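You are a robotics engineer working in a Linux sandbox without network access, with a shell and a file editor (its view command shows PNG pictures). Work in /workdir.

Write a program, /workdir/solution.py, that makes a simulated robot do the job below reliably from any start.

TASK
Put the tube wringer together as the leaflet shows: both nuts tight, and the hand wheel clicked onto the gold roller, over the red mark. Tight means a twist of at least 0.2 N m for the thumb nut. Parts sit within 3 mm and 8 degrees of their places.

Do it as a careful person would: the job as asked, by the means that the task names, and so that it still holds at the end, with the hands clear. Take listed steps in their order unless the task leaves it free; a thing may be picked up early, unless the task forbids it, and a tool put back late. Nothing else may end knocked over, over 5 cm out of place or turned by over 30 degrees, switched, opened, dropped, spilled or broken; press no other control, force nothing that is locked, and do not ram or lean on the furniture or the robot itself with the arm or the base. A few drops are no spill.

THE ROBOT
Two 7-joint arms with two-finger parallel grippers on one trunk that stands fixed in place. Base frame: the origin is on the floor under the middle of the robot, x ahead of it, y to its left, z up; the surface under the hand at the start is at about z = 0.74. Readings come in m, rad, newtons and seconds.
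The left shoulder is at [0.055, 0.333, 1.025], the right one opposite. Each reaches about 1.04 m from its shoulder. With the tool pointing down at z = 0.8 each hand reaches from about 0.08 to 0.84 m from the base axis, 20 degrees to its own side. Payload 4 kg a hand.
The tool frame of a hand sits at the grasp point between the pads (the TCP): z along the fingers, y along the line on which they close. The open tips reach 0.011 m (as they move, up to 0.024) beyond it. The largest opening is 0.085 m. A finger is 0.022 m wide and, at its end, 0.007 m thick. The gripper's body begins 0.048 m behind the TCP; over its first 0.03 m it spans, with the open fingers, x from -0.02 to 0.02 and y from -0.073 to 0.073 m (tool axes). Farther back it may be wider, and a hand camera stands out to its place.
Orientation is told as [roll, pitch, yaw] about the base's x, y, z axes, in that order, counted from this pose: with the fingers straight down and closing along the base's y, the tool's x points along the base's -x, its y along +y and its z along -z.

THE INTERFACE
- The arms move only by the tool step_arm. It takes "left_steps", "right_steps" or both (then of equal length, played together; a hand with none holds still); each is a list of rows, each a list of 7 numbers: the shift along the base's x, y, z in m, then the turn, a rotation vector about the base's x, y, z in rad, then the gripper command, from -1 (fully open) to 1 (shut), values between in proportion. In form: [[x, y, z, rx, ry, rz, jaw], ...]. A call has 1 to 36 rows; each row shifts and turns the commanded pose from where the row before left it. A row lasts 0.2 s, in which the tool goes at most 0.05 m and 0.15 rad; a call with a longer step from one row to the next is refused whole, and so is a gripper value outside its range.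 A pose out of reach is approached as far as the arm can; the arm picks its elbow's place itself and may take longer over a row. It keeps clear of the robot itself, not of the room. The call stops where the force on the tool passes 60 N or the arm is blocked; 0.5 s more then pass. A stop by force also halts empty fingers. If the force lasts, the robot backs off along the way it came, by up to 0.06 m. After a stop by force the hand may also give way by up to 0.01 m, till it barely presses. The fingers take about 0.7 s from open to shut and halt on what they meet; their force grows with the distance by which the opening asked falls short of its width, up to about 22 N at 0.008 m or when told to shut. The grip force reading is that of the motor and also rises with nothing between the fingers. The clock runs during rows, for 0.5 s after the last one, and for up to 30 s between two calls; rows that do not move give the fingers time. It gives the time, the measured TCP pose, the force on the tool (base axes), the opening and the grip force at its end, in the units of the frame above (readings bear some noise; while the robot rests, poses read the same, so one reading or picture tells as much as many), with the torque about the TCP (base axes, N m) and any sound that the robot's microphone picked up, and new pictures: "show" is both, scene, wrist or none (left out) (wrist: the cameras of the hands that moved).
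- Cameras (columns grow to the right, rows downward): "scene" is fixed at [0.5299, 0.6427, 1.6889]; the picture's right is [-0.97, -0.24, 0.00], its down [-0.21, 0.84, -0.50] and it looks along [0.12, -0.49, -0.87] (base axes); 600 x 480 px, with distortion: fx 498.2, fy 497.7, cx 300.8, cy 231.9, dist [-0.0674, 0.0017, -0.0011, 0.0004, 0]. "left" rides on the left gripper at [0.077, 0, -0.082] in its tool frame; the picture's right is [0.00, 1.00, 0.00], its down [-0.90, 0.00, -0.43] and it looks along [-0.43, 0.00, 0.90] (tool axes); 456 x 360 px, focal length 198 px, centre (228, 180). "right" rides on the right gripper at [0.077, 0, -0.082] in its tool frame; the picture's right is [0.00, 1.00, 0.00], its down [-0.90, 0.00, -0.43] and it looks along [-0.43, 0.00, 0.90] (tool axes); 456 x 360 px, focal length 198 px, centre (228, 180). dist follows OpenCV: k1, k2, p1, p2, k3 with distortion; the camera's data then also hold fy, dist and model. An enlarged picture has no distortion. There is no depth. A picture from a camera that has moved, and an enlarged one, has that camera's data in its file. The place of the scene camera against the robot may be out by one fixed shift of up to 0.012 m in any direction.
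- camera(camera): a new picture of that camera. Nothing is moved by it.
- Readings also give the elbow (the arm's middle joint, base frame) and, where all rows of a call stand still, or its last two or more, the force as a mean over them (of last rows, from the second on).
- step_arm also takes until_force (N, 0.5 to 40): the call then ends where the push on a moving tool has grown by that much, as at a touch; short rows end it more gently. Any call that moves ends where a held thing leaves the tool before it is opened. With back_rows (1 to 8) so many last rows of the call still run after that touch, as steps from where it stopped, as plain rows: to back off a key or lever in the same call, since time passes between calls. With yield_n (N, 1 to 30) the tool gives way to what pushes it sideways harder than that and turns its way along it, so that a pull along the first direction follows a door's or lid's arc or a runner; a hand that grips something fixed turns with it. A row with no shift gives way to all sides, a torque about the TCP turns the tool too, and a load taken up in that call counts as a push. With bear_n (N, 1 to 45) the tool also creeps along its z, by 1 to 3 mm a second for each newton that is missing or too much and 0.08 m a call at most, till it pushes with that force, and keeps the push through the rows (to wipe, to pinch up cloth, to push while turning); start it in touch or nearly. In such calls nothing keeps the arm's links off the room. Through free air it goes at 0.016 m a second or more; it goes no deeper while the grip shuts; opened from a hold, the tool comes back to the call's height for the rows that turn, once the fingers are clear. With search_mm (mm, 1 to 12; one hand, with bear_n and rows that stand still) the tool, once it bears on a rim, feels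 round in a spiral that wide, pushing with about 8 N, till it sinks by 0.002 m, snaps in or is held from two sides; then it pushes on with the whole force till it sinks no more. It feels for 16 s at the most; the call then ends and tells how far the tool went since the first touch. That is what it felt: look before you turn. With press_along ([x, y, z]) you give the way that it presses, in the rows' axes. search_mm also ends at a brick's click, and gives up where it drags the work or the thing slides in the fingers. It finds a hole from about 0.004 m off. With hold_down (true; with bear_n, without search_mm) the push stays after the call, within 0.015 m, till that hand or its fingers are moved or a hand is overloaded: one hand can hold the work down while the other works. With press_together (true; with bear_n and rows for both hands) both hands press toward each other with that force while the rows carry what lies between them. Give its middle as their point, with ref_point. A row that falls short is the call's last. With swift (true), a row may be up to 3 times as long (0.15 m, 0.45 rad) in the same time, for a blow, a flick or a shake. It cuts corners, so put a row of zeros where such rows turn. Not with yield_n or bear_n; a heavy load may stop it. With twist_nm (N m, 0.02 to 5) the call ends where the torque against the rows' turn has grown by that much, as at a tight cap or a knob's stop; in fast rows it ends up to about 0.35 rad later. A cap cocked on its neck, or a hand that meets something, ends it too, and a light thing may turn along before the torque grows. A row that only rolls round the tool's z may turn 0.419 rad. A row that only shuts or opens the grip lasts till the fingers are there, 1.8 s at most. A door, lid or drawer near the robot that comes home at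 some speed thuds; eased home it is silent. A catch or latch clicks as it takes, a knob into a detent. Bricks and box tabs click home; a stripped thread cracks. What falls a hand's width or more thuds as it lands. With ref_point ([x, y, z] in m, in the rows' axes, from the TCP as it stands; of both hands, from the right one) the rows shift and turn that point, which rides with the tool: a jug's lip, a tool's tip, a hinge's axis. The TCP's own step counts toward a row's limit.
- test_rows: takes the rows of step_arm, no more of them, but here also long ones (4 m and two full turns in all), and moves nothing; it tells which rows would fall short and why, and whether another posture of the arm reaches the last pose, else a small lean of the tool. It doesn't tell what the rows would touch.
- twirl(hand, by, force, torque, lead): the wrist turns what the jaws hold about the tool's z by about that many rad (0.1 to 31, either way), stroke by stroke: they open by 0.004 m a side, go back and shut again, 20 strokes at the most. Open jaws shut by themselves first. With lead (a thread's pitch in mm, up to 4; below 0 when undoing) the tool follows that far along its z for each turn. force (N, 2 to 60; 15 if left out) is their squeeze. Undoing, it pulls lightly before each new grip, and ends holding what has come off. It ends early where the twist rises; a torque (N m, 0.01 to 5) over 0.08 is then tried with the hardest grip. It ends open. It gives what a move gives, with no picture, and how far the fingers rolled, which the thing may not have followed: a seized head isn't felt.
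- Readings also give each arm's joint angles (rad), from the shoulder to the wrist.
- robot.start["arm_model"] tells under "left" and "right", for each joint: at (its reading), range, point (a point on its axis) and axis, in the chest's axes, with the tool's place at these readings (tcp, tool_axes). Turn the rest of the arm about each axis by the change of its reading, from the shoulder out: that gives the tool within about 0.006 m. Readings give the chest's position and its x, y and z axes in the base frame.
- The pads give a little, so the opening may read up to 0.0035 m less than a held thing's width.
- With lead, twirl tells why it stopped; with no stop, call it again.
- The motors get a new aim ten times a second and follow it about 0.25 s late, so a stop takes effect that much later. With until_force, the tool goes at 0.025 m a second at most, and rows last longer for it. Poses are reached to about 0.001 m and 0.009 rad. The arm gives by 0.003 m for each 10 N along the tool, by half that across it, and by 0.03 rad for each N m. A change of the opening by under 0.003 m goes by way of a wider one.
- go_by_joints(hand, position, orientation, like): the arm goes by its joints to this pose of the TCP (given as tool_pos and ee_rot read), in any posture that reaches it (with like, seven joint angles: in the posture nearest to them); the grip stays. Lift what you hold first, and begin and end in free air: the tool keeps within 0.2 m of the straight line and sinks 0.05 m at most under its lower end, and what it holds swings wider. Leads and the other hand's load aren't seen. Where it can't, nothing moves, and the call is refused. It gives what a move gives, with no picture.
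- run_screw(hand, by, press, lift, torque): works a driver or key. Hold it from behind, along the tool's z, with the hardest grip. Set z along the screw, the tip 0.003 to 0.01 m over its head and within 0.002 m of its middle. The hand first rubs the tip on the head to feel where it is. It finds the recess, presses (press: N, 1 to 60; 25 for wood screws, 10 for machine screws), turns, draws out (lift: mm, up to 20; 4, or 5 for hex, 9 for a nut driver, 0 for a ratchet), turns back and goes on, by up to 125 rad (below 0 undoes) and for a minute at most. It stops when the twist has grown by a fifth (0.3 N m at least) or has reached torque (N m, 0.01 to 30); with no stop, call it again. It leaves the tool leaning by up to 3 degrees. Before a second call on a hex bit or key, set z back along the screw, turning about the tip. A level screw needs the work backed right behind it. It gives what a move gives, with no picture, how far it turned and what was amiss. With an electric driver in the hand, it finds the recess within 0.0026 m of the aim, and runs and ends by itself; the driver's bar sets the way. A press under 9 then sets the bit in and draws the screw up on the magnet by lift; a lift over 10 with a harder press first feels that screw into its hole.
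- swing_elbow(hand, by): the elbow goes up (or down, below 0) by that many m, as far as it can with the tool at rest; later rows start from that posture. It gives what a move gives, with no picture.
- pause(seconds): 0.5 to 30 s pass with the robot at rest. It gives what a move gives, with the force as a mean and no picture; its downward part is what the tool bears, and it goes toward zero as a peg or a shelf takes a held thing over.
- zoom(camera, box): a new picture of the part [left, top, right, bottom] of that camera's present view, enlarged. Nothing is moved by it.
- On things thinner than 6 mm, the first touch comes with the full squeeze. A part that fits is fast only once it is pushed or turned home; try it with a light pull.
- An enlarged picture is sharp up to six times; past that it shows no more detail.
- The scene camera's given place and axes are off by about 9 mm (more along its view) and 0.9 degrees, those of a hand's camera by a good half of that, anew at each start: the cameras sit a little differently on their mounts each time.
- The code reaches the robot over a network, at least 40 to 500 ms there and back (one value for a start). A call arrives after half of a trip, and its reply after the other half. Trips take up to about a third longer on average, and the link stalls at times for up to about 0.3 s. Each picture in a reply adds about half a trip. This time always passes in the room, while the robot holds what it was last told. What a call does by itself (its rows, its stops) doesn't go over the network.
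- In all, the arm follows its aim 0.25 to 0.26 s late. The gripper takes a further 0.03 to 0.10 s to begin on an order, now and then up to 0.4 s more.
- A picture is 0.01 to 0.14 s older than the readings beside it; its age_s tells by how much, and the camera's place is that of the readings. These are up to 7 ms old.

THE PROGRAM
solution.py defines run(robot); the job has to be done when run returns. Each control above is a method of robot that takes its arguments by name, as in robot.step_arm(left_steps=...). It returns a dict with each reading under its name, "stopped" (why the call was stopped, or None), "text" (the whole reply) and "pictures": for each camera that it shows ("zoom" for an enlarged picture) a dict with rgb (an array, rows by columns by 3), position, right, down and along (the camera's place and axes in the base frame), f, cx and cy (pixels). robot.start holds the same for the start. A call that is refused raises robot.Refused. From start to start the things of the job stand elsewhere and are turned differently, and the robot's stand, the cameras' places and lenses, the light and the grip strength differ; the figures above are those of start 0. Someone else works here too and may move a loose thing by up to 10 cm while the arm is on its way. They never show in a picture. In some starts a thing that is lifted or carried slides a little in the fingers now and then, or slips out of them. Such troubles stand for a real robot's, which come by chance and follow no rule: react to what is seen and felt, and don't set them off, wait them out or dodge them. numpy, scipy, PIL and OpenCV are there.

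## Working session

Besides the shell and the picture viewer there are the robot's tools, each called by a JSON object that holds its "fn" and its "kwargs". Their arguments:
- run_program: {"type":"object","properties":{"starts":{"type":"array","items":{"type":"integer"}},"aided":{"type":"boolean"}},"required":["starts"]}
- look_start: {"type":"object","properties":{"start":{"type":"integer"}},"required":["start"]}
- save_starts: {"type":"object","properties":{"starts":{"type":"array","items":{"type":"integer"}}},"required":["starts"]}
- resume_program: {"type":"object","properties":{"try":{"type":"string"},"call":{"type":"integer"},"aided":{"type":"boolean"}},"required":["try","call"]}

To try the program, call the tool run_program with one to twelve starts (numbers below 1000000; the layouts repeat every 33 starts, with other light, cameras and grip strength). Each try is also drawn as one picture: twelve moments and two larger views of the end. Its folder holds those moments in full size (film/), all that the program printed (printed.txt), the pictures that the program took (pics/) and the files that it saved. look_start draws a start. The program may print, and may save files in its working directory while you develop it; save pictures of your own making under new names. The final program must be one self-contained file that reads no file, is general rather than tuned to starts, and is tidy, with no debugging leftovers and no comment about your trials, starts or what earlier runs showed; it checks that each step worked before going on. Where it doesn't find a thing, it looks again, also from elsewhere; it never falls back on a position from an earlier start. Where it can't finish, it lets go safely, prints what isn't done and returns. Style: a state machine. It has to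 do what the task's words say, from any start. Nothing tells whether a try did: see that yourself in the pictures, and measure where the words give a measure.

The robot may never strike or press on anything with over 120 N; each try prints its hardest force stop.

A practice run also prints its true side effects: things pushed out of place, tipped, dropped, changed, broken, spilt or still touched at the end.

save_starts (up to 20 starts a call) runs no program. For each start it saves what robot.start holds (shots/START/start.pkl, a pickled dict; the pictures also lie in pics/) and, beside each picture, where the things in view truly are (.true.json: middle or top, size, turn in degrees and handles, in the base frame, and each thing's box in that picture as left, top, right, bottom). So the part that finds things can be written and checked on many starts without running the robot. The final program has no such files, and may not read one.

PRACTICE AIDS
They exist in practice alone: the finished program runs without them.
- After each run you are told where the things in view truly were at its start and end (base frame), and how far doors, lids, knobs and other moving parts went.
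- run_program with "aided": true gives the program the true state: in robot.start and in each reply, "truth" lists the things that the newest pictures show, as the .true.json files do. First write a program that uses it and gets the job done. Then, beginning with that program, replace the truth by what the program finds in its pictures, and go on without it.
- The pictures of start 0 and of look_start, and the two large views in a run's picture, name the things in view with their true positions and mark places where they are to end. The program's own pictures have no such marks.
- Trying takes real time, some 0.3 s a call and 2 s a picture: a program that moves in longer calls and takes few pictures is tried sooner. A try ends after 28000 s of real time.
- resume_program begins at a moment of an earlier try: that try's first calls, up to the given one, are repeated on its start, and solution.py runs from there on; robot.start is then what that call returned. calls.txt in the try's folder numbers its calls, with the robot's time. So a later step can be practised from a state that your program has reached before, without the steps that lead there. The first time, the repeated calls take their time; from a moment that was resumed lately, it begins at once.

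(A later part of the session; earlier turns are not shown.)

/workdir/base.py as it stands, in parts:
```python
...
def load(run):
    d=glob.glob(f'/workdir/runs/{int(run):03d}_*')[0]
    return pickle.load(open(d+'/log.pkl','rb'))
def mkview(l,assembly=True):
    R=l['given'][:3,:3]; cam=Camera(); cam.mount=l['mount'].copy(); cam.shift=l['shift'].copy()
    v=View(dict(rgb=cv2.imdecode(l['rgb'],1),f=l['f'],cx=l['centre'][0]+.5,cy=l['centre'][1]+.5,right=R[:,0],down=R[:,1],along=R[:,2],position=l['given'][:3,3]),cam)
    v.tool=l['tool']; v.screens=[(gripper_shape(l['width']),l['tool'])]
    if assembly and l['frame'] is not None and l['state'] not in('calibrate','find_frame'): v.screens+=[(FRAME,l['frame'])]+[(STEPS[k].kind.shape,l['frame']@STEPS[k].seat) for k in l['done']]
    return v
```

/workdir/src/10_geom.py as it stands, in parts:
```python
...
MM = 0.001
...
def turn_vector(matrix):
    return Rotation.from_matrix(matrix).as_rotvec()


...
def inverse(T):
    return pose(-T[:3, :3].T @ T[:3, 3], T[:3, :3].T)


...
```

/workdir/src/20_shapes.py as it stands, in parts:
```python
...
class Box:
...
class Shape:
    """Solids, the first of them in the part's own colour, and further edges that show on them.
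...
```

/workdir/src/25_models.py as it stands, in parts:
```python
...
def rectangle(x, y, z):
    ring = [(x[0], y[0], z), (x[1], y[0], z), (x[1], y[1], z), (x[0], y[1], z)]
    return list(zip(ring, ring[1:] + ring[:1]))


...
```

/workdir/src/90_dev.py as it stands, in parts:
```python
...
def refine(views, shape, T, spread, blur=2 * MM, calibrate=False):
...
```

```bash
cd /workdir && cat src/90_dev.py src/95_truth.py base.py sv.py mm.py; ls runs runs/007_start1; cat runs/007_start1/printed.txt | cut -c1-220 | head -150
```

```text
# ================================================================ DEV
import pickle, time
np.set_printoptions(precision=2, suppress=True, linewidth=220)
LOG = []; TRUTH = {}; JOB = []; VERBOSE = 1
def _short(T): return f"({T[0,3]:.4f},{T[1,3]:.4f},{T[2,3]:.4f},{np.degrees(yaw_of(T)):.1f})"
_read = Arm.read
def read(self, reply):
    _read(self, reply); self.time = reply['time']
    extra = [x for x in reply['text'].split('\n') if not x.startswith(('left_', 'right_', 'chest', 'time')) and 'allow a turn' not in x]
    if extra and VERBOSE: print('     >', f"{reply['time']:.0f}s", 'F', self.force, 'T', reply[self.side + '_wrist_torque'], 'w', self.width, ' | '.join(extra)[:420])
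Arm.read = read
_look = Arm.look
def look(self, points=None, screens=()):
    v = _look(self, points, screens); j = JOB[0]
    LOG.append(dict(state=j.now, rgb=v.rgb, given=v.given, f=v.f, centre=v.centre, side=self.side, tool=v.tool, width=self.width, reading=self.pose,
                    mount=self.camera.mount.copy(), shift=self.camera.shift.copy(), frame=j.frame, done=[STEPS.index(s) for s in j.done], fits=[]))
    v.index = len(LOG) - 1
    return v
Arm.look = look
_refine = refine
SHAPES = dict(FRAME=FRAME, GOLD=GOLD, SILVER=SILVER, BLOCK=BLOCK, BRIDGE=BRIDGE, NUT=NUT, WHEEL=WHEEL)
def refine(views, shape, T, spread, blur=2 * MM, calibrate=False):
    T2, s = _refine(views, shape, T, spread, blur, calibrate)
    name = next((k for k, v in SHAPES.items() if v is shape), 'other')
    for v in views:
        if hasattr(v, 'index'): LOG[v.index]['fits'].append((name, T, T2, s)); LOG[v.index]['mount'] = v.camera.mount.copy(); LOG[v.index]['shift'] = v.camera.shift.copy()
    if JOB[0].now not in ('survey',) and VERBOSE:
        d = inverse(T) @ T2
        print(f"    fit#{getattr(views[0], 'index', '')} {name} s={s:.2f} {_short(T2)} d={d[:3,3]*1000} {np.degrees(turn_vector(d[:3,:3]))}", views[0].camera.mount * 1000 if calibrate else '')
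    return T2, s
_feel = Arm.feel
def feel(self, goal, force, stride=2 * MM, **o):
    j = JOB[0]
    def where():
        if self.load is None or j.spot is not None or not hasattr(j, 'seat') or j.seat is None: return (self.pose - goal)[:3, 3] * 1000
        return self.frame[:3, :3].T @ (self.pose @ j.in_hand - j.seat)[:3, 3] * 1000
    a = where(); r = _feel(self, goal, force, stride, **o)
    if VERBOSE: print('    feel', a, '->', where(), 'F', self.force)
    return r
Arm.feel = feel
def _wrap(name):
    f = getattr(Job, name)
    def g(self, *a, **k):
        old = getattr(self, 'now', ''); self.now = name; t = time.process_time()
        try:
            return f(self, *a, **k)
        finally:
            info = ''
            if name in ('survey', 'find_again'): info = '; '.join(f"{p.kind.name} {p.score:.2f} {_short(p.pose)}" for p in self.loose)
            if name == 'choose' and self.step and self.grasp and self.grasp.arm: info = f"{self.step.kind.name} {self.grasp.arm.side} cost {self.grasp.cost:.2f} lean {np.degrees(np.linalg.norm(yaw_and_lean(self.grasp.tool)[1])):.0f} spot {None if self.spot is None else _short(self.spot)}"
            if name in ('pick', 'carry_over', 'start'): a_ = self.arm or self.arms[1]; info = f"w {a_.width} q {a_.joints}"
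            print(f"{name} t={max(a.time for a in self.arms):.0f} cpu={time.process_time()-t:.1f} {info}"); self.now = old
    setattr(Job, name, g)
for _n in STATES: _wrap(_n)
def run(robot):
    j = Job(robot); JOB.append(j); j.now = ''
    try:
        j.run()
    finally:
        for l in LOG: l['rgb'] = cv2.imencode('.png', l['rgb'])[1]
        pickle.dump(LOG, open('log.pkl', 'wb'))

# dev: coarse places from the truth
_survey = Job.survey
def survey(self):
    self.now = 'survey'
    sp = Job.spot_parts; Job.spot_parts = lambda *a: []
    _survey(self); Job.spot_parts = sp
    T = [t for t in self.robot.start['truth']]
    yaw = np.radians(next(t['yaw'] for t in T if t['name'] == 'silver roller') - 97.6)
    for t in T:
        k = next((k for k in KINDS if k.name in t['name']), None)
        if k is None: continue
        P = flat_pose(*t['centre'], yaw if k.on_stand else np.radians(t['yaw']))
        if k is GOLD_ROLLER: P = P @ pose((-0.011, 0, 0))
        if k is WRINGER_BRIDGE: P[2, 3] = TABLE
        self.loose.append(Part(k, P, 1))
        if k.on_stand: self.stands.append(flat_pose(*P[:2, 3], TABLE, yaw))
    return self.choose
Job.survey = survey
import glob,pickle,time,json,sys
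for f in sorted(glob.glob('/workdir/src/[1-8]*.py')): exec(compile(open(f).read(),f,'exec'))
from mm import *
np.set_printoptions(precision=4,suppress=True,linewidth=200)
def draw(v,items,scale=1,g=0.6):
    im=cv2.resize(gam(v.rgb,g),None,fx=scale,fy=scale,interpolation=cv2.INTER_CUBIC)
    for sh,T,*c in items:
        P,_=sh.outline(carry(inverse(T),v.eye)); P=carry(T,P); P=P[v.shows(P)]
        for p in v.project(P): cv2.circle(im,(int((p[0]+.5)*scale),int((p[1]+.5)*scale)),int(scale>=2),c[0] if c else (255,0,255),-1)
    return im
def truth(s):
    T={}
    for c in ('scene','left','right'):
        for t in json.load(open(f'/workdir/shots/{s}/pics/000_{c}.true.json'))['things']: T[(t['name'],tuple(t['centre']))]=t
    return list(T.values())
SHAPES = dict(FRAME=FRAME, GOLD=GOLD, SILVER=SILVER, BLOCK=BLOCK, BRIDGE=BRIDGE, NUT=NUT, WHEEL=WHEEL)
def load(run):
    d=glob.glob(f'/workdir/runs/{int(run):03d}_*')[0]
    return pickle.load(open(d+'/log.pkl','rb'))
def mkview(l,assembly=True):
    R=l['given'][:3,:3]; cam=Camera(); cam.mount=l['mount'].copy(); cam.shift=l['shift'].copy()
    v=View(dict(rgb=cv2.imdecode(l['rgb'],1),f=l['f'],cx=l['centre'][0]+.5,cy=l['centre'][1]+.5,right=R[:,0],down=R[:,1],along=R[:,2],position=l['given'][:3,3]),cam)
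    v.tool=l['tool']; v.screens=[(gripper_shape(l['width']),l['tool'])]
    if assembly and l['frame'] is not None and l['state'] not in('calibrate','find_frame'): v.screens+=[(FRAME,l['frame'])]+[(STEPS[k].kind.shape,l['frame']@STEPS[k].seat) for k in l['done']]
    return v
from base import *
L=load(sys.argv[1]); ims=[]; sc=float(sys.argv[2]); cols=int(sys.argv[3])
for k in sys.argv[4:]:
    l=L[int(k)]; v=mkview(l,False); fits=[f for f in l['fits'] if f[0] in SHAPES]
    fits=[f for f in fits if f[3]>0.55] or sorted(fits,key=lambda f:-f[3])[:1]
    im=draw(v,[(SHAPES[f[0]],f[2]) for f in fits],sc); cv2.putText(im,f"{k} {l['state']}",(5,15),0,0.5,(0,255,255),1); ims.append(im)
M(ims,cols,'tmp/a.png')
import pickle,sys,numpy as np,cv2
from PIL import Image
def M(ims,cols,out,scale=1):
    h=max(i.shape[0] for i in ims); w=max(i.shape[1] for i in ims)
    A=np.zeros((h*((len(ims)+cols-1)//cols),w*cols,3),np.uint8)
    for k,i in enumerate(ims): A[k//cols*h:k//cols*h+i.shape[0],k%cols*w:k%cols*w+i.shape[1]]=i
    if scale!=1: A=cv2.resize(A,None,fx=scale,fy=scale,interpolation=cv2.INTER_AREA)
    Image.fromarray(A).save(out)
def gam(i,g=0.6): return (255*(i/255.)**g).astype(np.uint8)
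runs:
002_start0
003_start0
004_start0
005_start16
006_start1
007_start1

runs/007_start1:
calls.txt
film
film.png
log.pkl
pics
printed.txt
solution.py
start t=14 cpu=0.0 w 0.0854 q [-0.75  0.13 -0.4   1.6   0.05  1.42  0.35]
    fit#0 FRAME s=0.75 (0.5218,-0.0285,0.7427,90.0) d=[-2.68 -0.26  2.69] [-0.12 -0.19  1.96] 
    fit#1 FRAME s=0.76 (0.5161,-0.0254,0.7400,-90.4) d=[-3.12 -5.71  0.  ] [ 0.   -0.   -0.31] [-3.9   3.97  4.24 -1.    0.31  5.93]
calibrate t=40 cpu=1.0 
find_frame t=40 cpu=4.5 
survey t=67 cpu=0.2 
    fit#11 FRAME s=0.71 (0.5162,-0.0252,0.7400,-90.4) d=[-0.17  0.04 -0.  ] [ 0.   -0.   -0.06] [ 2.18 -1.31 -2.99 -9.49 -2.55  0.69]
calibrate t=84 cpu=1.1 
choose t=84 cpu=1.3 gold roller right cost 0.43 lean 0 spot None
    fit#15 GOLD s=0.70 (0.5188,-0.2480,0.7610,-112.1) d=[-0.66 -0.5   0.  ] [ 0.   -0.   -0.54] 
approach t=90 cpu=0.2 
    feel [ 0.47  0.37 27.32] -> [ 0.37  0.87 -0.38] F [-0.2 -0.3 -1. ]
pick t=98 cpu=0.0 w 0.0261 q [-0.24  0.81 -0.68  1.75  0.67  0.83  0.43]
    fit#16 GOLD s=0.60 (0.5158,-0.0248,0.8400,-90.6) d=[-0.14 -0.28  0.23] [ 0.   -0.55 -0.34] 
carry_over t=101 cpu=0.1 w 0.0261 q [ 0.18  0.89 -0.81  1.39  0.67  1.14  0.5 ]
     > 118s F [-0.6 -0.2 -0.1] T [-0.06, 0.03, -0.01] w 0.0261 stopped in row 33 (right hand): the force on the tool changed by as much as was asked; the commanded pose now lies on the row's line, as far along as the too
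    feel [ 0.96 -0.49 62.73] -> [-0.17 -0.02  0.13] F [-0.6 -0.2 -0.1]
insert t=121 cpu=0.1 
choose t=121 cpu=0.3 silver roller right cost 0.13 lean 0 spot None
    fit#17 SILVER s=0.59 (0.5794,-0.2716,0.7610,-112.2) d=[-1.48 -0.19  0.  ] [ 0.   -0.   -0.55] 
approach t=124 cpu=0.2 
    feel [-0.37 -0.15 27.92] -> [-0.47 -1.55 -0.48] F [0.2 0.7 0. ]
pick t=133 cpu=0.0 w 0.0261 q [-0.27  0.9  -0.67  1.53  0.65  0.94  0.57]
    fit#18 SILVER s=0.53 (0.5175,-0.0258,0.8415,-90.7) d=[ 0.59 -0.12  0.11] [ 0.   -0.78 -0.19] 
carry_over t=136 cpu=0.1 w 0.0261 q [ 0.19  0.88 -0.78  1.37  0.64  1.14  0.52]
     > 150s F [ 0.5 -0.1  0.3] T [-0.08, -0.01, 0.01] w 0.0261 stopped in row 20 (right hand): the force on the tool changed by as much as was asked; the commanded pose now lies on the row's line, as far along as the too
    feel [-0.54 -0.13 36.31] -> [-0.01 -0.53  0.1 ] F [ 0.5 -0.1  0.3]
insert t=153 cpu=0.0 
choose t=153 cpu=1.5 pressure block right cost 0.17 lean 6 spot None
    fit#19 BLOCK s=0.74 (0.5913,-0.1041,0.7550,-169.0) d=[-0.46 -0.79  0.  ] [-0. -0.  0.] 
approach t=158 cpu=0.1 
    feel [ 3.05  0.85 28.12] -> [ 0.15  0.35 -0.58] F [-0.8 -0.6 -0.2]
pick t=165 cpu=0.0 w 0.0141 q [ 0.18  0.99 -0.46  1.16  0.38  1.17 -0.44]
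    fit#20 BLOCK s=0.64 (0.5158,0.0261,0.8429,179.5) d=[ 0.53 -0.15  0.27] [-0.06 -3.32 -0.09] 
carry_over t=168 cpu=0.1 w 0.0141 q [ 0.43  0.9  -0.44  1.11  0.28  1.28 -0.83]
     > 171s F [-0.8 -0.1  0.6] T [-0.06, 0.03, -0.04] w 0.0141 stopped in row 5 (right hand): the force on the tool changed by as much as was asked; the commanded pose now lies on the row's line, as far along as the tool
    feel [-0.01 -0.06 17.57] -> [ 0.05  0.38 15.67] F [-0.8 -0.1  0.6]
     > 174s F [-0.6 -0.1  0.6] T [-0.03, 0.01, -0.01] w 0.0141 stopped in row 4 (right hand): the force on the tool changed by as much as was asked; the commanded pose now lies on the row's line, as far along as the tool
    feel [ 0.18  0.18 17.67] -> [-0.17 -0.02 15.57] F [-0.6 -0.1  0.6]
     > 184s F [-0.7  0.4  2. ] T [0.03, 0.0, 0.03] w 0.0141 stopped in row 5 (right hand): the force on the tool changed by as much as was asked; the commanded pose now lies on the row's line, as far along as the tool go
    feel [ 0.23 -0.19 18.17] -> [ 0.53 -0.96 14.28] F [-0.7  0.4  2. ]
     > 195s F [-3.1 -1.1  0.3] T [-0.04, 0.13, -0.01] w 0.0141 stopped in row 11 (right hand): the force on the tool changed by as much as was asked; the commanded pose now lies on the row's line, as far along as the too
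    feel [ 0.9  -0.36 18.08] -> [-0.48 -1.36 -0.22] F [-3.1 -1.1  0.3]
insert t=198 cpu=0.1 
choose t=198 cpu=0.6 pressure block right cost 0.17 lean 6 spot None
    fit#21 BLOCK s=0.71 (0.3674,-0.0536,0.7550,-20.4) d=[-0.33 -0.76  0.  ] [ 0.    0.   -0.38] 
approach t=205 cpu=0.2 
    feel [-1.97  0.81 27.82] -> [-0.17 -0.19  1.12] F [-1.3  0.6 -0.3]
pick t=213 cpu=0.0 w 0.014 q [ 0.2   0.82 -0.94  1.98  1.04  0.9   1.04]
    fit#22 BLOCK s=0.67 (0.5148,-0.0735,0.8435,179.7) d=[ 0.62 -0.63  0.18] [ 0.   -3.45  0.04] 
carry_over t=219 cpu=0.1 w 0.014 q [ 0.26  0.78 -0.41  1.35  0.24  1.17 -0.69]
     > 224s F [-1.4 -0.1  0.5] T [-0.04, 0.01, 0.0] w 0.014 stopped in row 4 (right hand): the force on the tool changed by as much as was asked; the commanded pose now lies on the row's line, as far along as the tool go
    feel [ 0.28  0.13 17.49] -> [ 0.18 -0.63 14.19] F [-1.4 -0.1  0.5]
     > 230s F [-1.  -0.6  0.1] T [0.01, 0.02, -0.01] w 0.014 stopped in row 5 (right hand): the force on the tool changed by as much as was asked; the commanded pose now lies on the row's line, as far along as the tool g
    feel [ 0.19  0.22 17.88] -> [ 0.25 -0.64 14.28] F [-1.  -0.6  0.1]
     > 234s F [-2.4 -0.3 -0.4] T [0.01, 0.12, 0.03] w 0.014 stopped in row 5 (right hand): the force on the tool changed by as much as was asked; the commanded pose now lies on the row's line, as far along as the tool go
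    feel [ 0.18  0.01 17.48] -> [-0.26 -0.84 13.89] F [-2.4 -0.3 -0.4]
     > 244s F [0.  0.3 1. ] T [-0.02, 0.03, -0.03] w 0.014 stopped in row 5 (right hand): the force on the tool changed by as much as was asked; the commanded pose now lies on the row's line, as far along as the tool got
    feel [-0.29 -0.05 18.08] -> [-0.55 -0.68 13.88] F [0.  0.3 1. ]
     > 249s F [-2.7  0.5  1.2] T [0.01, 0.08, 0.01] w 0.014 stopped in row 4 (right hand): the force on the tool changed by as much as was asked; the commanded pose now lies on the row's line, as far along as the tool go
    feel [ 0.14 -0.33 17.49] -> [ 0.04 -0.55 13.99] F [-2.7  0.5  1.2]
     > 259s F [-0.3  0.4  1.5] T [0.03, 0.02, -0.03] w 0.014 stopped in row 5 (right hand): the force on the tool changed by as much as was asked; the commanded pose now lies on the row's line, as far along as the tool g
    feel [ 0.38 -0.88 17.48] -> [ 0.05 -0.69 14.08] F [-0.3  0.4  1.5]
insert t=259 cpu=0.2 
Trouble: the pressure block does not go in
recover t=259 cpu=0.0 
```

```bash
cd /workdir && python3 sv.py 7 2 2 19 20 21 22 && python3 -c "
from PIL import Image; print(Image.open('tmp/a.png').size)"
```

```text
(1824, 1440)
```

View /workdir/tmp/a.png

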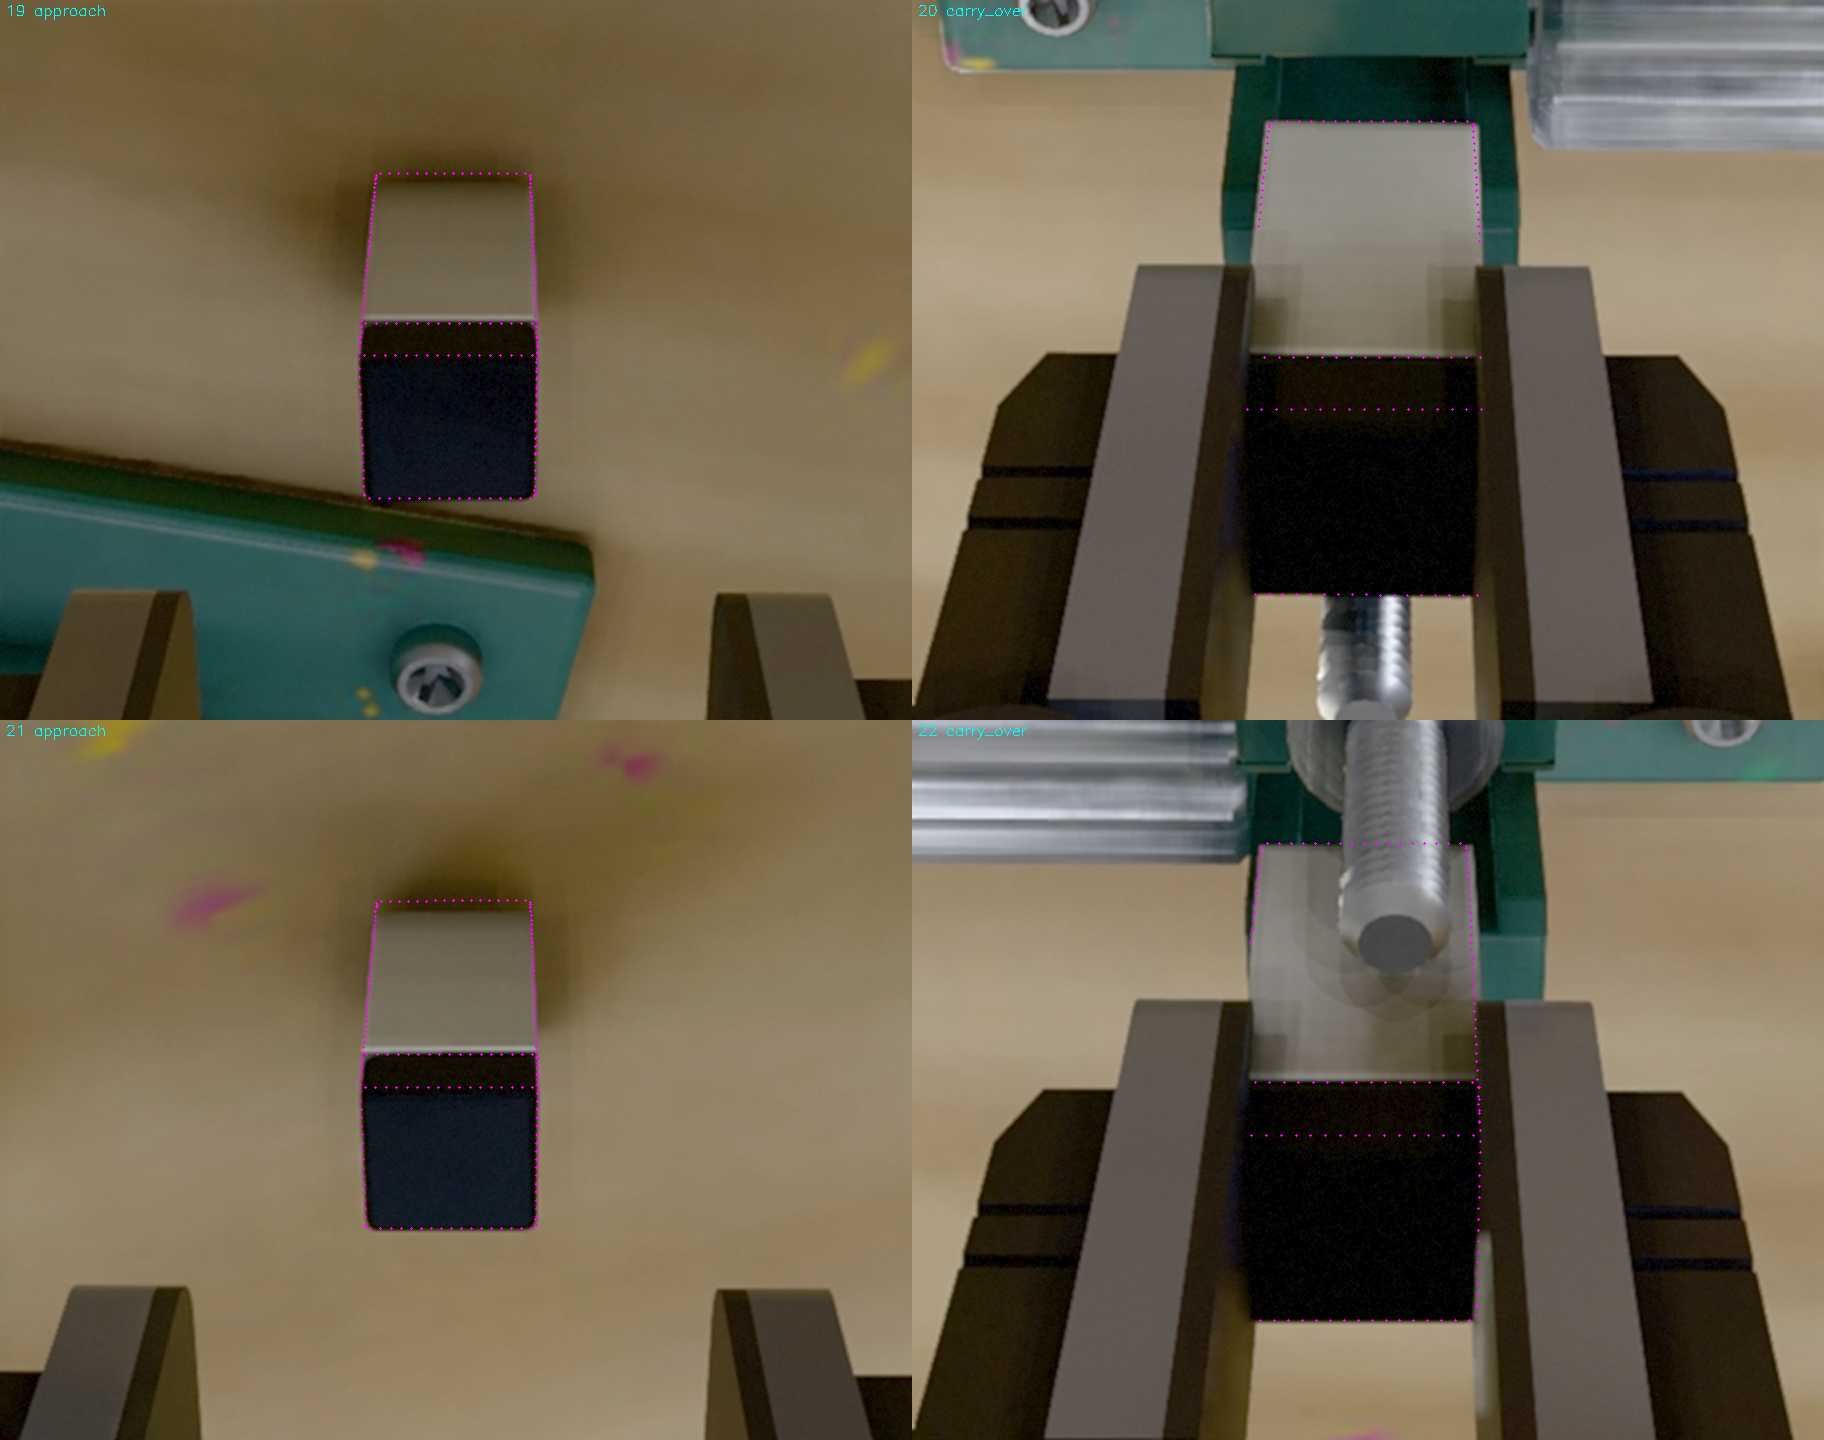

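```bash
cd /workdir && cat > t4.py <<'E'
from base import *
L=load(7)
def blk(lo,hw=6.9,top=15,mid=10.5):
    return Shape([Box((-hw, hw), (-hw, hw), (mid, top)), Box((-hw, hw), (-hw, hw), (lo, mid))],lines=rectangle((-7, 7), (-7, 7), mid), cell=1.0)
for lo in (-15,-14,-13.5,-13,-12.5,-12):
  for hw in (6.9,7.0):
    out=[]
    for k in (19,20,21,22):
        l=L[k]; v=mkview(l); name,T0,T1,s=l['fits'][0]
        sp=(.005,.005,0,0,0,.2) if k in(19,21) else (.002,.002,.001,.03,.1,.03)
        T,s=refine([v],blk(lo,hw),T0,sp,1.5*MM); d=inverse(T0)@T
        out.append(f"{s:.2f} {np.round(d[:3,3]*1000,2)} {np.round(np.degrees(turn_vector(d[:3,:3])),1)}")
    print(lo,hw,' | '.join(out))
E
python3 t4.py; ls runs/00[2-5]*/ | head -60
```

```text
-15 6.9 0.74 [-0.46 -0.79  0.  ] [-0. -0.  0.] | 0.69 [-0.06 -0.24  0.97] [-0.  -4.  -0.5] | 0.71 [-0.33 -0.76  0.  ] [ 0.   0.  -0.4] | 0.74 [ 0.25 -0.75  0.68] [-0.2 -4.2 -0.4]
-15 7.0 0.71 [-0.43 -0.8  -0.  ] [-0.  -0.  -0.1] | 0.75 [ 0.27 -0.23  0.62] [ 0.2 -4.2 -0.4] | 0.68 [-0.35 -0.76 -0.  ] [ 0.  -0.  -0.3] | 0.72 [ 0.52 -0.75  0.39] [ 0.2 -4.4 -0.4]
-14 6.9 0.72 [-0.55 -0.79  0.  ] [-0.  0.  0.] | 0.74 [-0.55 -0.36  1.15] [ 1.2 -2.6 -0.3] | 0.70 [-0.16 -0.77 -0.  ] [ 0.  -0.  -0.5] | 0.72 [-0.29 -0.73  0.94] [-0.  -3.  -0.4]
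-14 7.0 0.71 [-0.56 -0.8   0.  ] [-0.   0.  -0.1] | 0.79 [-0.25 -0.21  0.83] [ 0.3 -2.8 -0.4] | 0.68 [-0.36 -0.76 -0.  ] [ 0.  -0.  -0.3] | 0.73 [-0.13 -0.66  0.76] [ 0.6 -3.2 -0.3]
-13.5 6.9 0.73 [-0.42 -0.8   0.  ] [-0. -0.  0.] | 0.75 [-0.82 -0.35  1.26] [ 1.1 -1.9 -0.5] | 0.74 [-0.2  -0.76 -0.  ] [ 0.  -0.  -0.4] | 0.69 [-0.67 -0.67  1.17] [ 0.2 -2.4 -0.4]
-13.5 7.0 0.69 [-0.43 -0.8  -0.  ] [-0.  -0.  -0.1] | 0.80 [-0.51 -0.2   0.94] [ 0.3 -2.1 -0.4] | 0.69 [-0.21 -0.77 -0.  ] [ 0.  -0.  -0.4] | 0.75 [-0.44 -0.63  0.92] [ 0.7 -2.5 -0.3]
-13 6.9 0.76 [-0.46 -0.79  0.  ] [-0. -0. -0.] | 0.75 [-1.12 -0.33  1.4 ] [ 1.1 -1.1 -0.5] | 0.77 [-0.29 -0.76  0.  ] [ 0.  -0.  -0.4] | 0.71 [-1.08 -0.61  1.42] [ 0.5 -1.7 -0.3]
-13 7.0 0.73 [-0.44 -0.8  -0.  ] [-0.  -0.  -0.1] | 0.79 [-0.81 -0.19  1.08] [ 0.4 -1.3 -0.4] | 0.74 [-0.28 -0.76 -0.  ] [ 0.  -0.  -0.3] | 0.75 [-0.75 -0.62  1.08] [ 0.8 -1.9 -0.2]
-12.5 6.9 0.76 [-0.53 -0.79  0.  ] [-0.   0.  -0.1] | 0.74 [-1.44 -0.27  1.55] [ 1.  -0.3 -0.4] | 0.78 [-0.39 -0.76  0.  ] [-0.   0.  -0.3] | 0.72 [-1.44 -0.58  1.64] [ 0.7 -1.1 -0.3]
-12.5 7.0 0.75 [-0.51 -0.8  -0.  ] [-0.   0.  -0.2] | 0.77 [-1.15 -0.17  1.24] [ 0.4 -0.6 -0.4] | 0.76 [-0.37 -0.76 -0.  ] [ 0.   0.  -0.3] | 0.74 [-1.1  -0.62  1.26] [ 0.9 -1.2 -0.2]
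-12 6.9 0.74 [-0.56 -0.79  0.  ] [-0.   0.  -0.1] | 0.73 [-1.84 -0.14  1.78] [ 0.4  0.4 -0.3] | 0.75 [-0.48 -0.76  0.  ] [-0.   0.  -0.3] | 0.72 [-1.78 -0.57  1.82] [ 0.7 -0.4 -0.2]
-12 7.0 0.73 [-0.56 -0.8   0.  ] [ 0.   0.  -0.2] | 0.73 [-1.47 -0.14  1.39] [ 0.4  0.3 -0.3] | 0.74 [-0.46 -0.75  0.  ] [-0.   0.  -0.2] | 0.73 [-1.43 -0.62  1.44] [ 0.9 -0.5 -0.2]
runs/002_start0/:
calls.txt
film
film.png
pics
printed.txt
solution.py

runs/003_start0/:
calls.txt
film
film.png
log.pkl
pics
printed.txt
solution.py

runs/004_start0/:
calls.txt
film
film.png
log.pkl
pics
printed.txt
solution.py

runs/005_start16/:
calls.txt
film
film.png
log.pkl
pics
printed.txt
solution.py
```

```bash
cd /workdir && cat > t4.py <<'E'
from base import *
L=load(7)
def blk(lo,hw=6.9,top=15,mid=10.5):
    return Shape([Box((-hw, hw), (-hw, hw), (mid, top)), Box((-hw, hw), (-hw, hw), (lo, mid))],lines=rectangle((-7, 7), (-7, 7), mid), cell=1.0)
for lo in (-14,-13.5,-13,-12.5,-12):
  for hw,top,mid in ((7.0,15,10.5),(7,15,11),(7,14.6,10.5),(7,14.6,10),(7.1,15,10.5)):
    out=[]
    for k in (19,20,21,22):
        l=L[k]; v=mkview(l); name,T0,T1,s=l['fits'][0]
        sp=(.005,.005,0,0,0,.2) if k in(19,21) else (.002,.002,.0,.0,.0,.0)
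        T,s=refine([v],blk(lo,hw,top,mid),T0,sp,1.5*MM); d=inverse(T0)@T
        out.append(f"{s:.2f} {np.round(d[:3,3]*1000,2)}")
    print(lo,hw,top,mid,' | '.join(out))
E
python3 t4.py; head -30 runs/007_start1/calls.txt | cut -c1-200; ls runs/007_start1/film; ls start0/pics
```

```text
-14 7.0 15 10.5 0.71 [-0.56 -0.8   0.  ] | 0.55 [ 0.52 -0.13 -0.  ] | 0.68 [-0.36 -0.76 -0.  ] | 0.52 [ 0.18 -0.72  0.  ]
-14 7 15 11 0.66 [-0.69 -0.8   0.  ] | 0.54 [ 0.58 -0.13 -0.  ] | 0.62 [-0.52 -0.75 -0.  ] | 0.53 [ 0.41 -0.72 -0.  ]
-14 7 14.6 10.5 0.65 [-0.29 -0.81 -0.  ] | 0.61 [ 0.77 -0.14  0.  ] | 0.67 [ 0.23 -0.79 -0.  ] | 0.58 [ 0.74 -0.71  0.  ]
-14 7 14.6 10 0.71 [-0.13 -0.81 -0.  ] | 0.62 [ 0.64 -0.13  0.  ] | 0.71 [ 0.09 -0.78 -0.  ] | 0.58 [ 0.67 -0.71  0.  ]
-14 7.1 15 10.5 0.59 [-0.36 -0.79 -0.  ] | 0.61 [ 0.63 -0.12 -0.  ] | 0.60 [ 0.56 -0.79 -0.  ] | 0.59 [ 0.44 -0.81 -0.  ]
-13.5 7.0 15 10.5 0.69 [-0.43 -0.8  -0.  ] | 0.63 [ 0.28 -0.12  0.  ] | 0.69 [-0.21 -0.77 -0.  ] | 0.57 [ 0.29 -0.73 -0.  ]
-13.5 7 15 11 0.64 [-0.66 -0.8  -0.  ] | 0.62 [ 0.39 -0.12  0.  ] | 0.65 [-0.02 -0.78 -0.  ] | 0.57 [ 0.33 -0.72 -0.  ]
-13.5 7 14.6 10.5 0.68 [-0.22 -0.81 -0.  ] | 0.58 [ 0.57 -0.13  0.  ] | 0.69 [-0.03 -0.77 -0.  ] | 0.57 [ 0.63 -0.71  0.  ]
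-13.5 7 14.6 10 0.75 [-0.15 -0.81 -0.  ] | 0.64 [ 0.46 -0.12  0.  ] | 0.75 [ 0.02 -0.77 -0.  ] | 0.58 [ 0.49 -0.71  0.  ]
-13.5 7.1 15 10.5 0.60 [-0.14 -0.8  -0.  ] | 0.73 [ 0.43 -0.11 -0.  ] | 0.59 [ 0.13 -0.81 -0.  ] | 0.64 [ 0.4  -0.82 -0.  ]
-13 7.0 15 10.5 0.73 [-0.44 -0.8  -0.  ] | 0.65 [ 0.07 -0.11  0.  ] | 0.74 [-0.28 -0.76 -0.  ] | 0.57 [ 0.09 -0.73  0.  ]
-13 7 15 11 0.67 [-0.48 -0.8  -0.  ] | 0.61 [ 0.2  -0.12  0.  ] | 0.68 [-0.33 -0.76 -0.  ] | 0.56 [ 0.22 -0.73  0.  ]
-13 7 14.6 10.5 0.70 [-0.3  -0.81 -0.  ] | 0.55 [ 0.04 -0.11  0.  ] | 0.71 [-0.17 -0.77 -0.  ] | 0.53 [ 0.52 -0.72  0.  ]
-13 7 14.6 10 0.76 [-0.22 -0.81  0.  ] | 0.62 [ 0.28 -0.12  0.  ] | 0.77 [-0.07 -0.77 -0.  ] | 0.57 [ 0.35 -0.71  0.  ]
-13 7.1 15 10.5 0.63 [-0.24 -0.79 -0.  ] | 0.77 [ 0.25 -0.11  0.  ] | 0.63 [-0.1  -0.77 -0.  ] | 0.67 [ 0.28 -0.82 -0.  ]
-12.5 7.0 15 10.5 0.75 [-0.51 -0.8  -0.  ] | 0.64 [-0.12 -0.11  0.  ] | 0.76 [-0.37 -0.76 -0.  ] | 0.56 [-0.07 -0.73  0.  ]
-12.5 7 15 11 0.69 [-0.58 -0.8  -0.  ] | 0.54 [-0.15 -0.11  0.  ] | 0.69 [-0.47 -0.76 -0.  ] | 0.53 [ 0.11 -0.73  0.  ]
-12.5 7 14.6 10.5 0.70 [-0.39 -0.8   0.  ] | 0.62 [-0.3 -0.1  0. ] | 0.71 [-0.29 -0.76  0.  ] | 0.55 [-0.34 -0.71 -0.  ]
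-12.5 7 14.6 10 0.74 [-0.27 -0.8   0.  ] | 0.57 [-0.07 -0.11  0.  ] | 0.75 [-0.16 -0.76  0.  ] | 0.55 [ 0.26 -0.72  0.  ]
-12.5 7.1 15 10.5 0.65 [-0.36 -0.79 -0.  ] | 0.69 [ 0.07 -0.1   0.  ] | 0.65 [-0.27 -0.77 -0.  ] | 0.64 [ 0.15 -0.81  0.  ]
-12 7.0 15 10.5 0.73 [-0.56 -0.8   0.  ] | 0.60 [-0.39 -0.1   0.  ] | 0.74 [-0.46 -0.75  0.  ] | 0.55 [-0.16 -0.74  0.  ]
-12 7 15 11 0.69 [-0.69 -0.8   0.  ] | 0.62 [-0.68 -0.08 -0.  ] | 0.70 [-0.6  -0.75  0.  ] | 0.55 [-0.75 -0.73 -0.  ]
-12 7 14.6 10.5 0.68 [-0.41 -0.8   0.  ] | 0.58 [-0.59 -0.09  0.  ] | 0.69 [-0.42 -0.76  0.  ] | 0.54 [-0.49 -0.72 -0.  ]
-12 7 14.6 10 0.72 [-0.16 -0.8  -0.  ] | 0.59 [-0.53 -0.09  0.  ] | 0.71 [-0.22 -0.76  0.  ] | 0.52 [ 0.4  -0.72  0.  ]
-12 7.1 15 10.5 0.63 [-0.43 -0.79 -0.  ] | 0.55 [-0.14 -0.1   0.  ] | 0.64 [-0.41 -0.76 -0.  ] | 0.59 [ 0.12 -0.81  0.  ]
1 7.2 s go_by_joints
2 14.3 s go_by_joints
3 14.7 s camera
4 21.5 s step_arm
5 21.9 s zoom
6 26.9 s step_arm
7 27.3 s zoom
8 31.2 s step_arm
9 31.6 s zoom
10 35.3 s step_arm
11 35.7 s zoom
12 39.6 s step_arm
13 40.0 s zoom
14 46.8 s step_arm
15 47.1 s zoom
16 49.8 s step_arm
17 50.2 s zoom
18 53.1 s step_arm
19 53.5 s zoom
20 56.3 s step_arm
21 56.6 s zoom
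22 61.0 s go_by_joints
23 63.9 s step_arm
24 64.3 s zoom
25 66.8 s step_arm
26 67.2 s zoom
27 71.2 s step_arm
28 71.6 s zoom
29 75.5 s step_arm
30 75.9 s zoom
00_0s.png
01_15s.png
02_36s.png
03_53s.png
04_76s.png
05_95s.png
06_118s.png
07_140s.png
08_168s.png
09_188s.png
10_232s.png
11_259s.png
000_left.json
000_left.png
000_right.json
000_right.png
000_scene.json
000_scene.png
```

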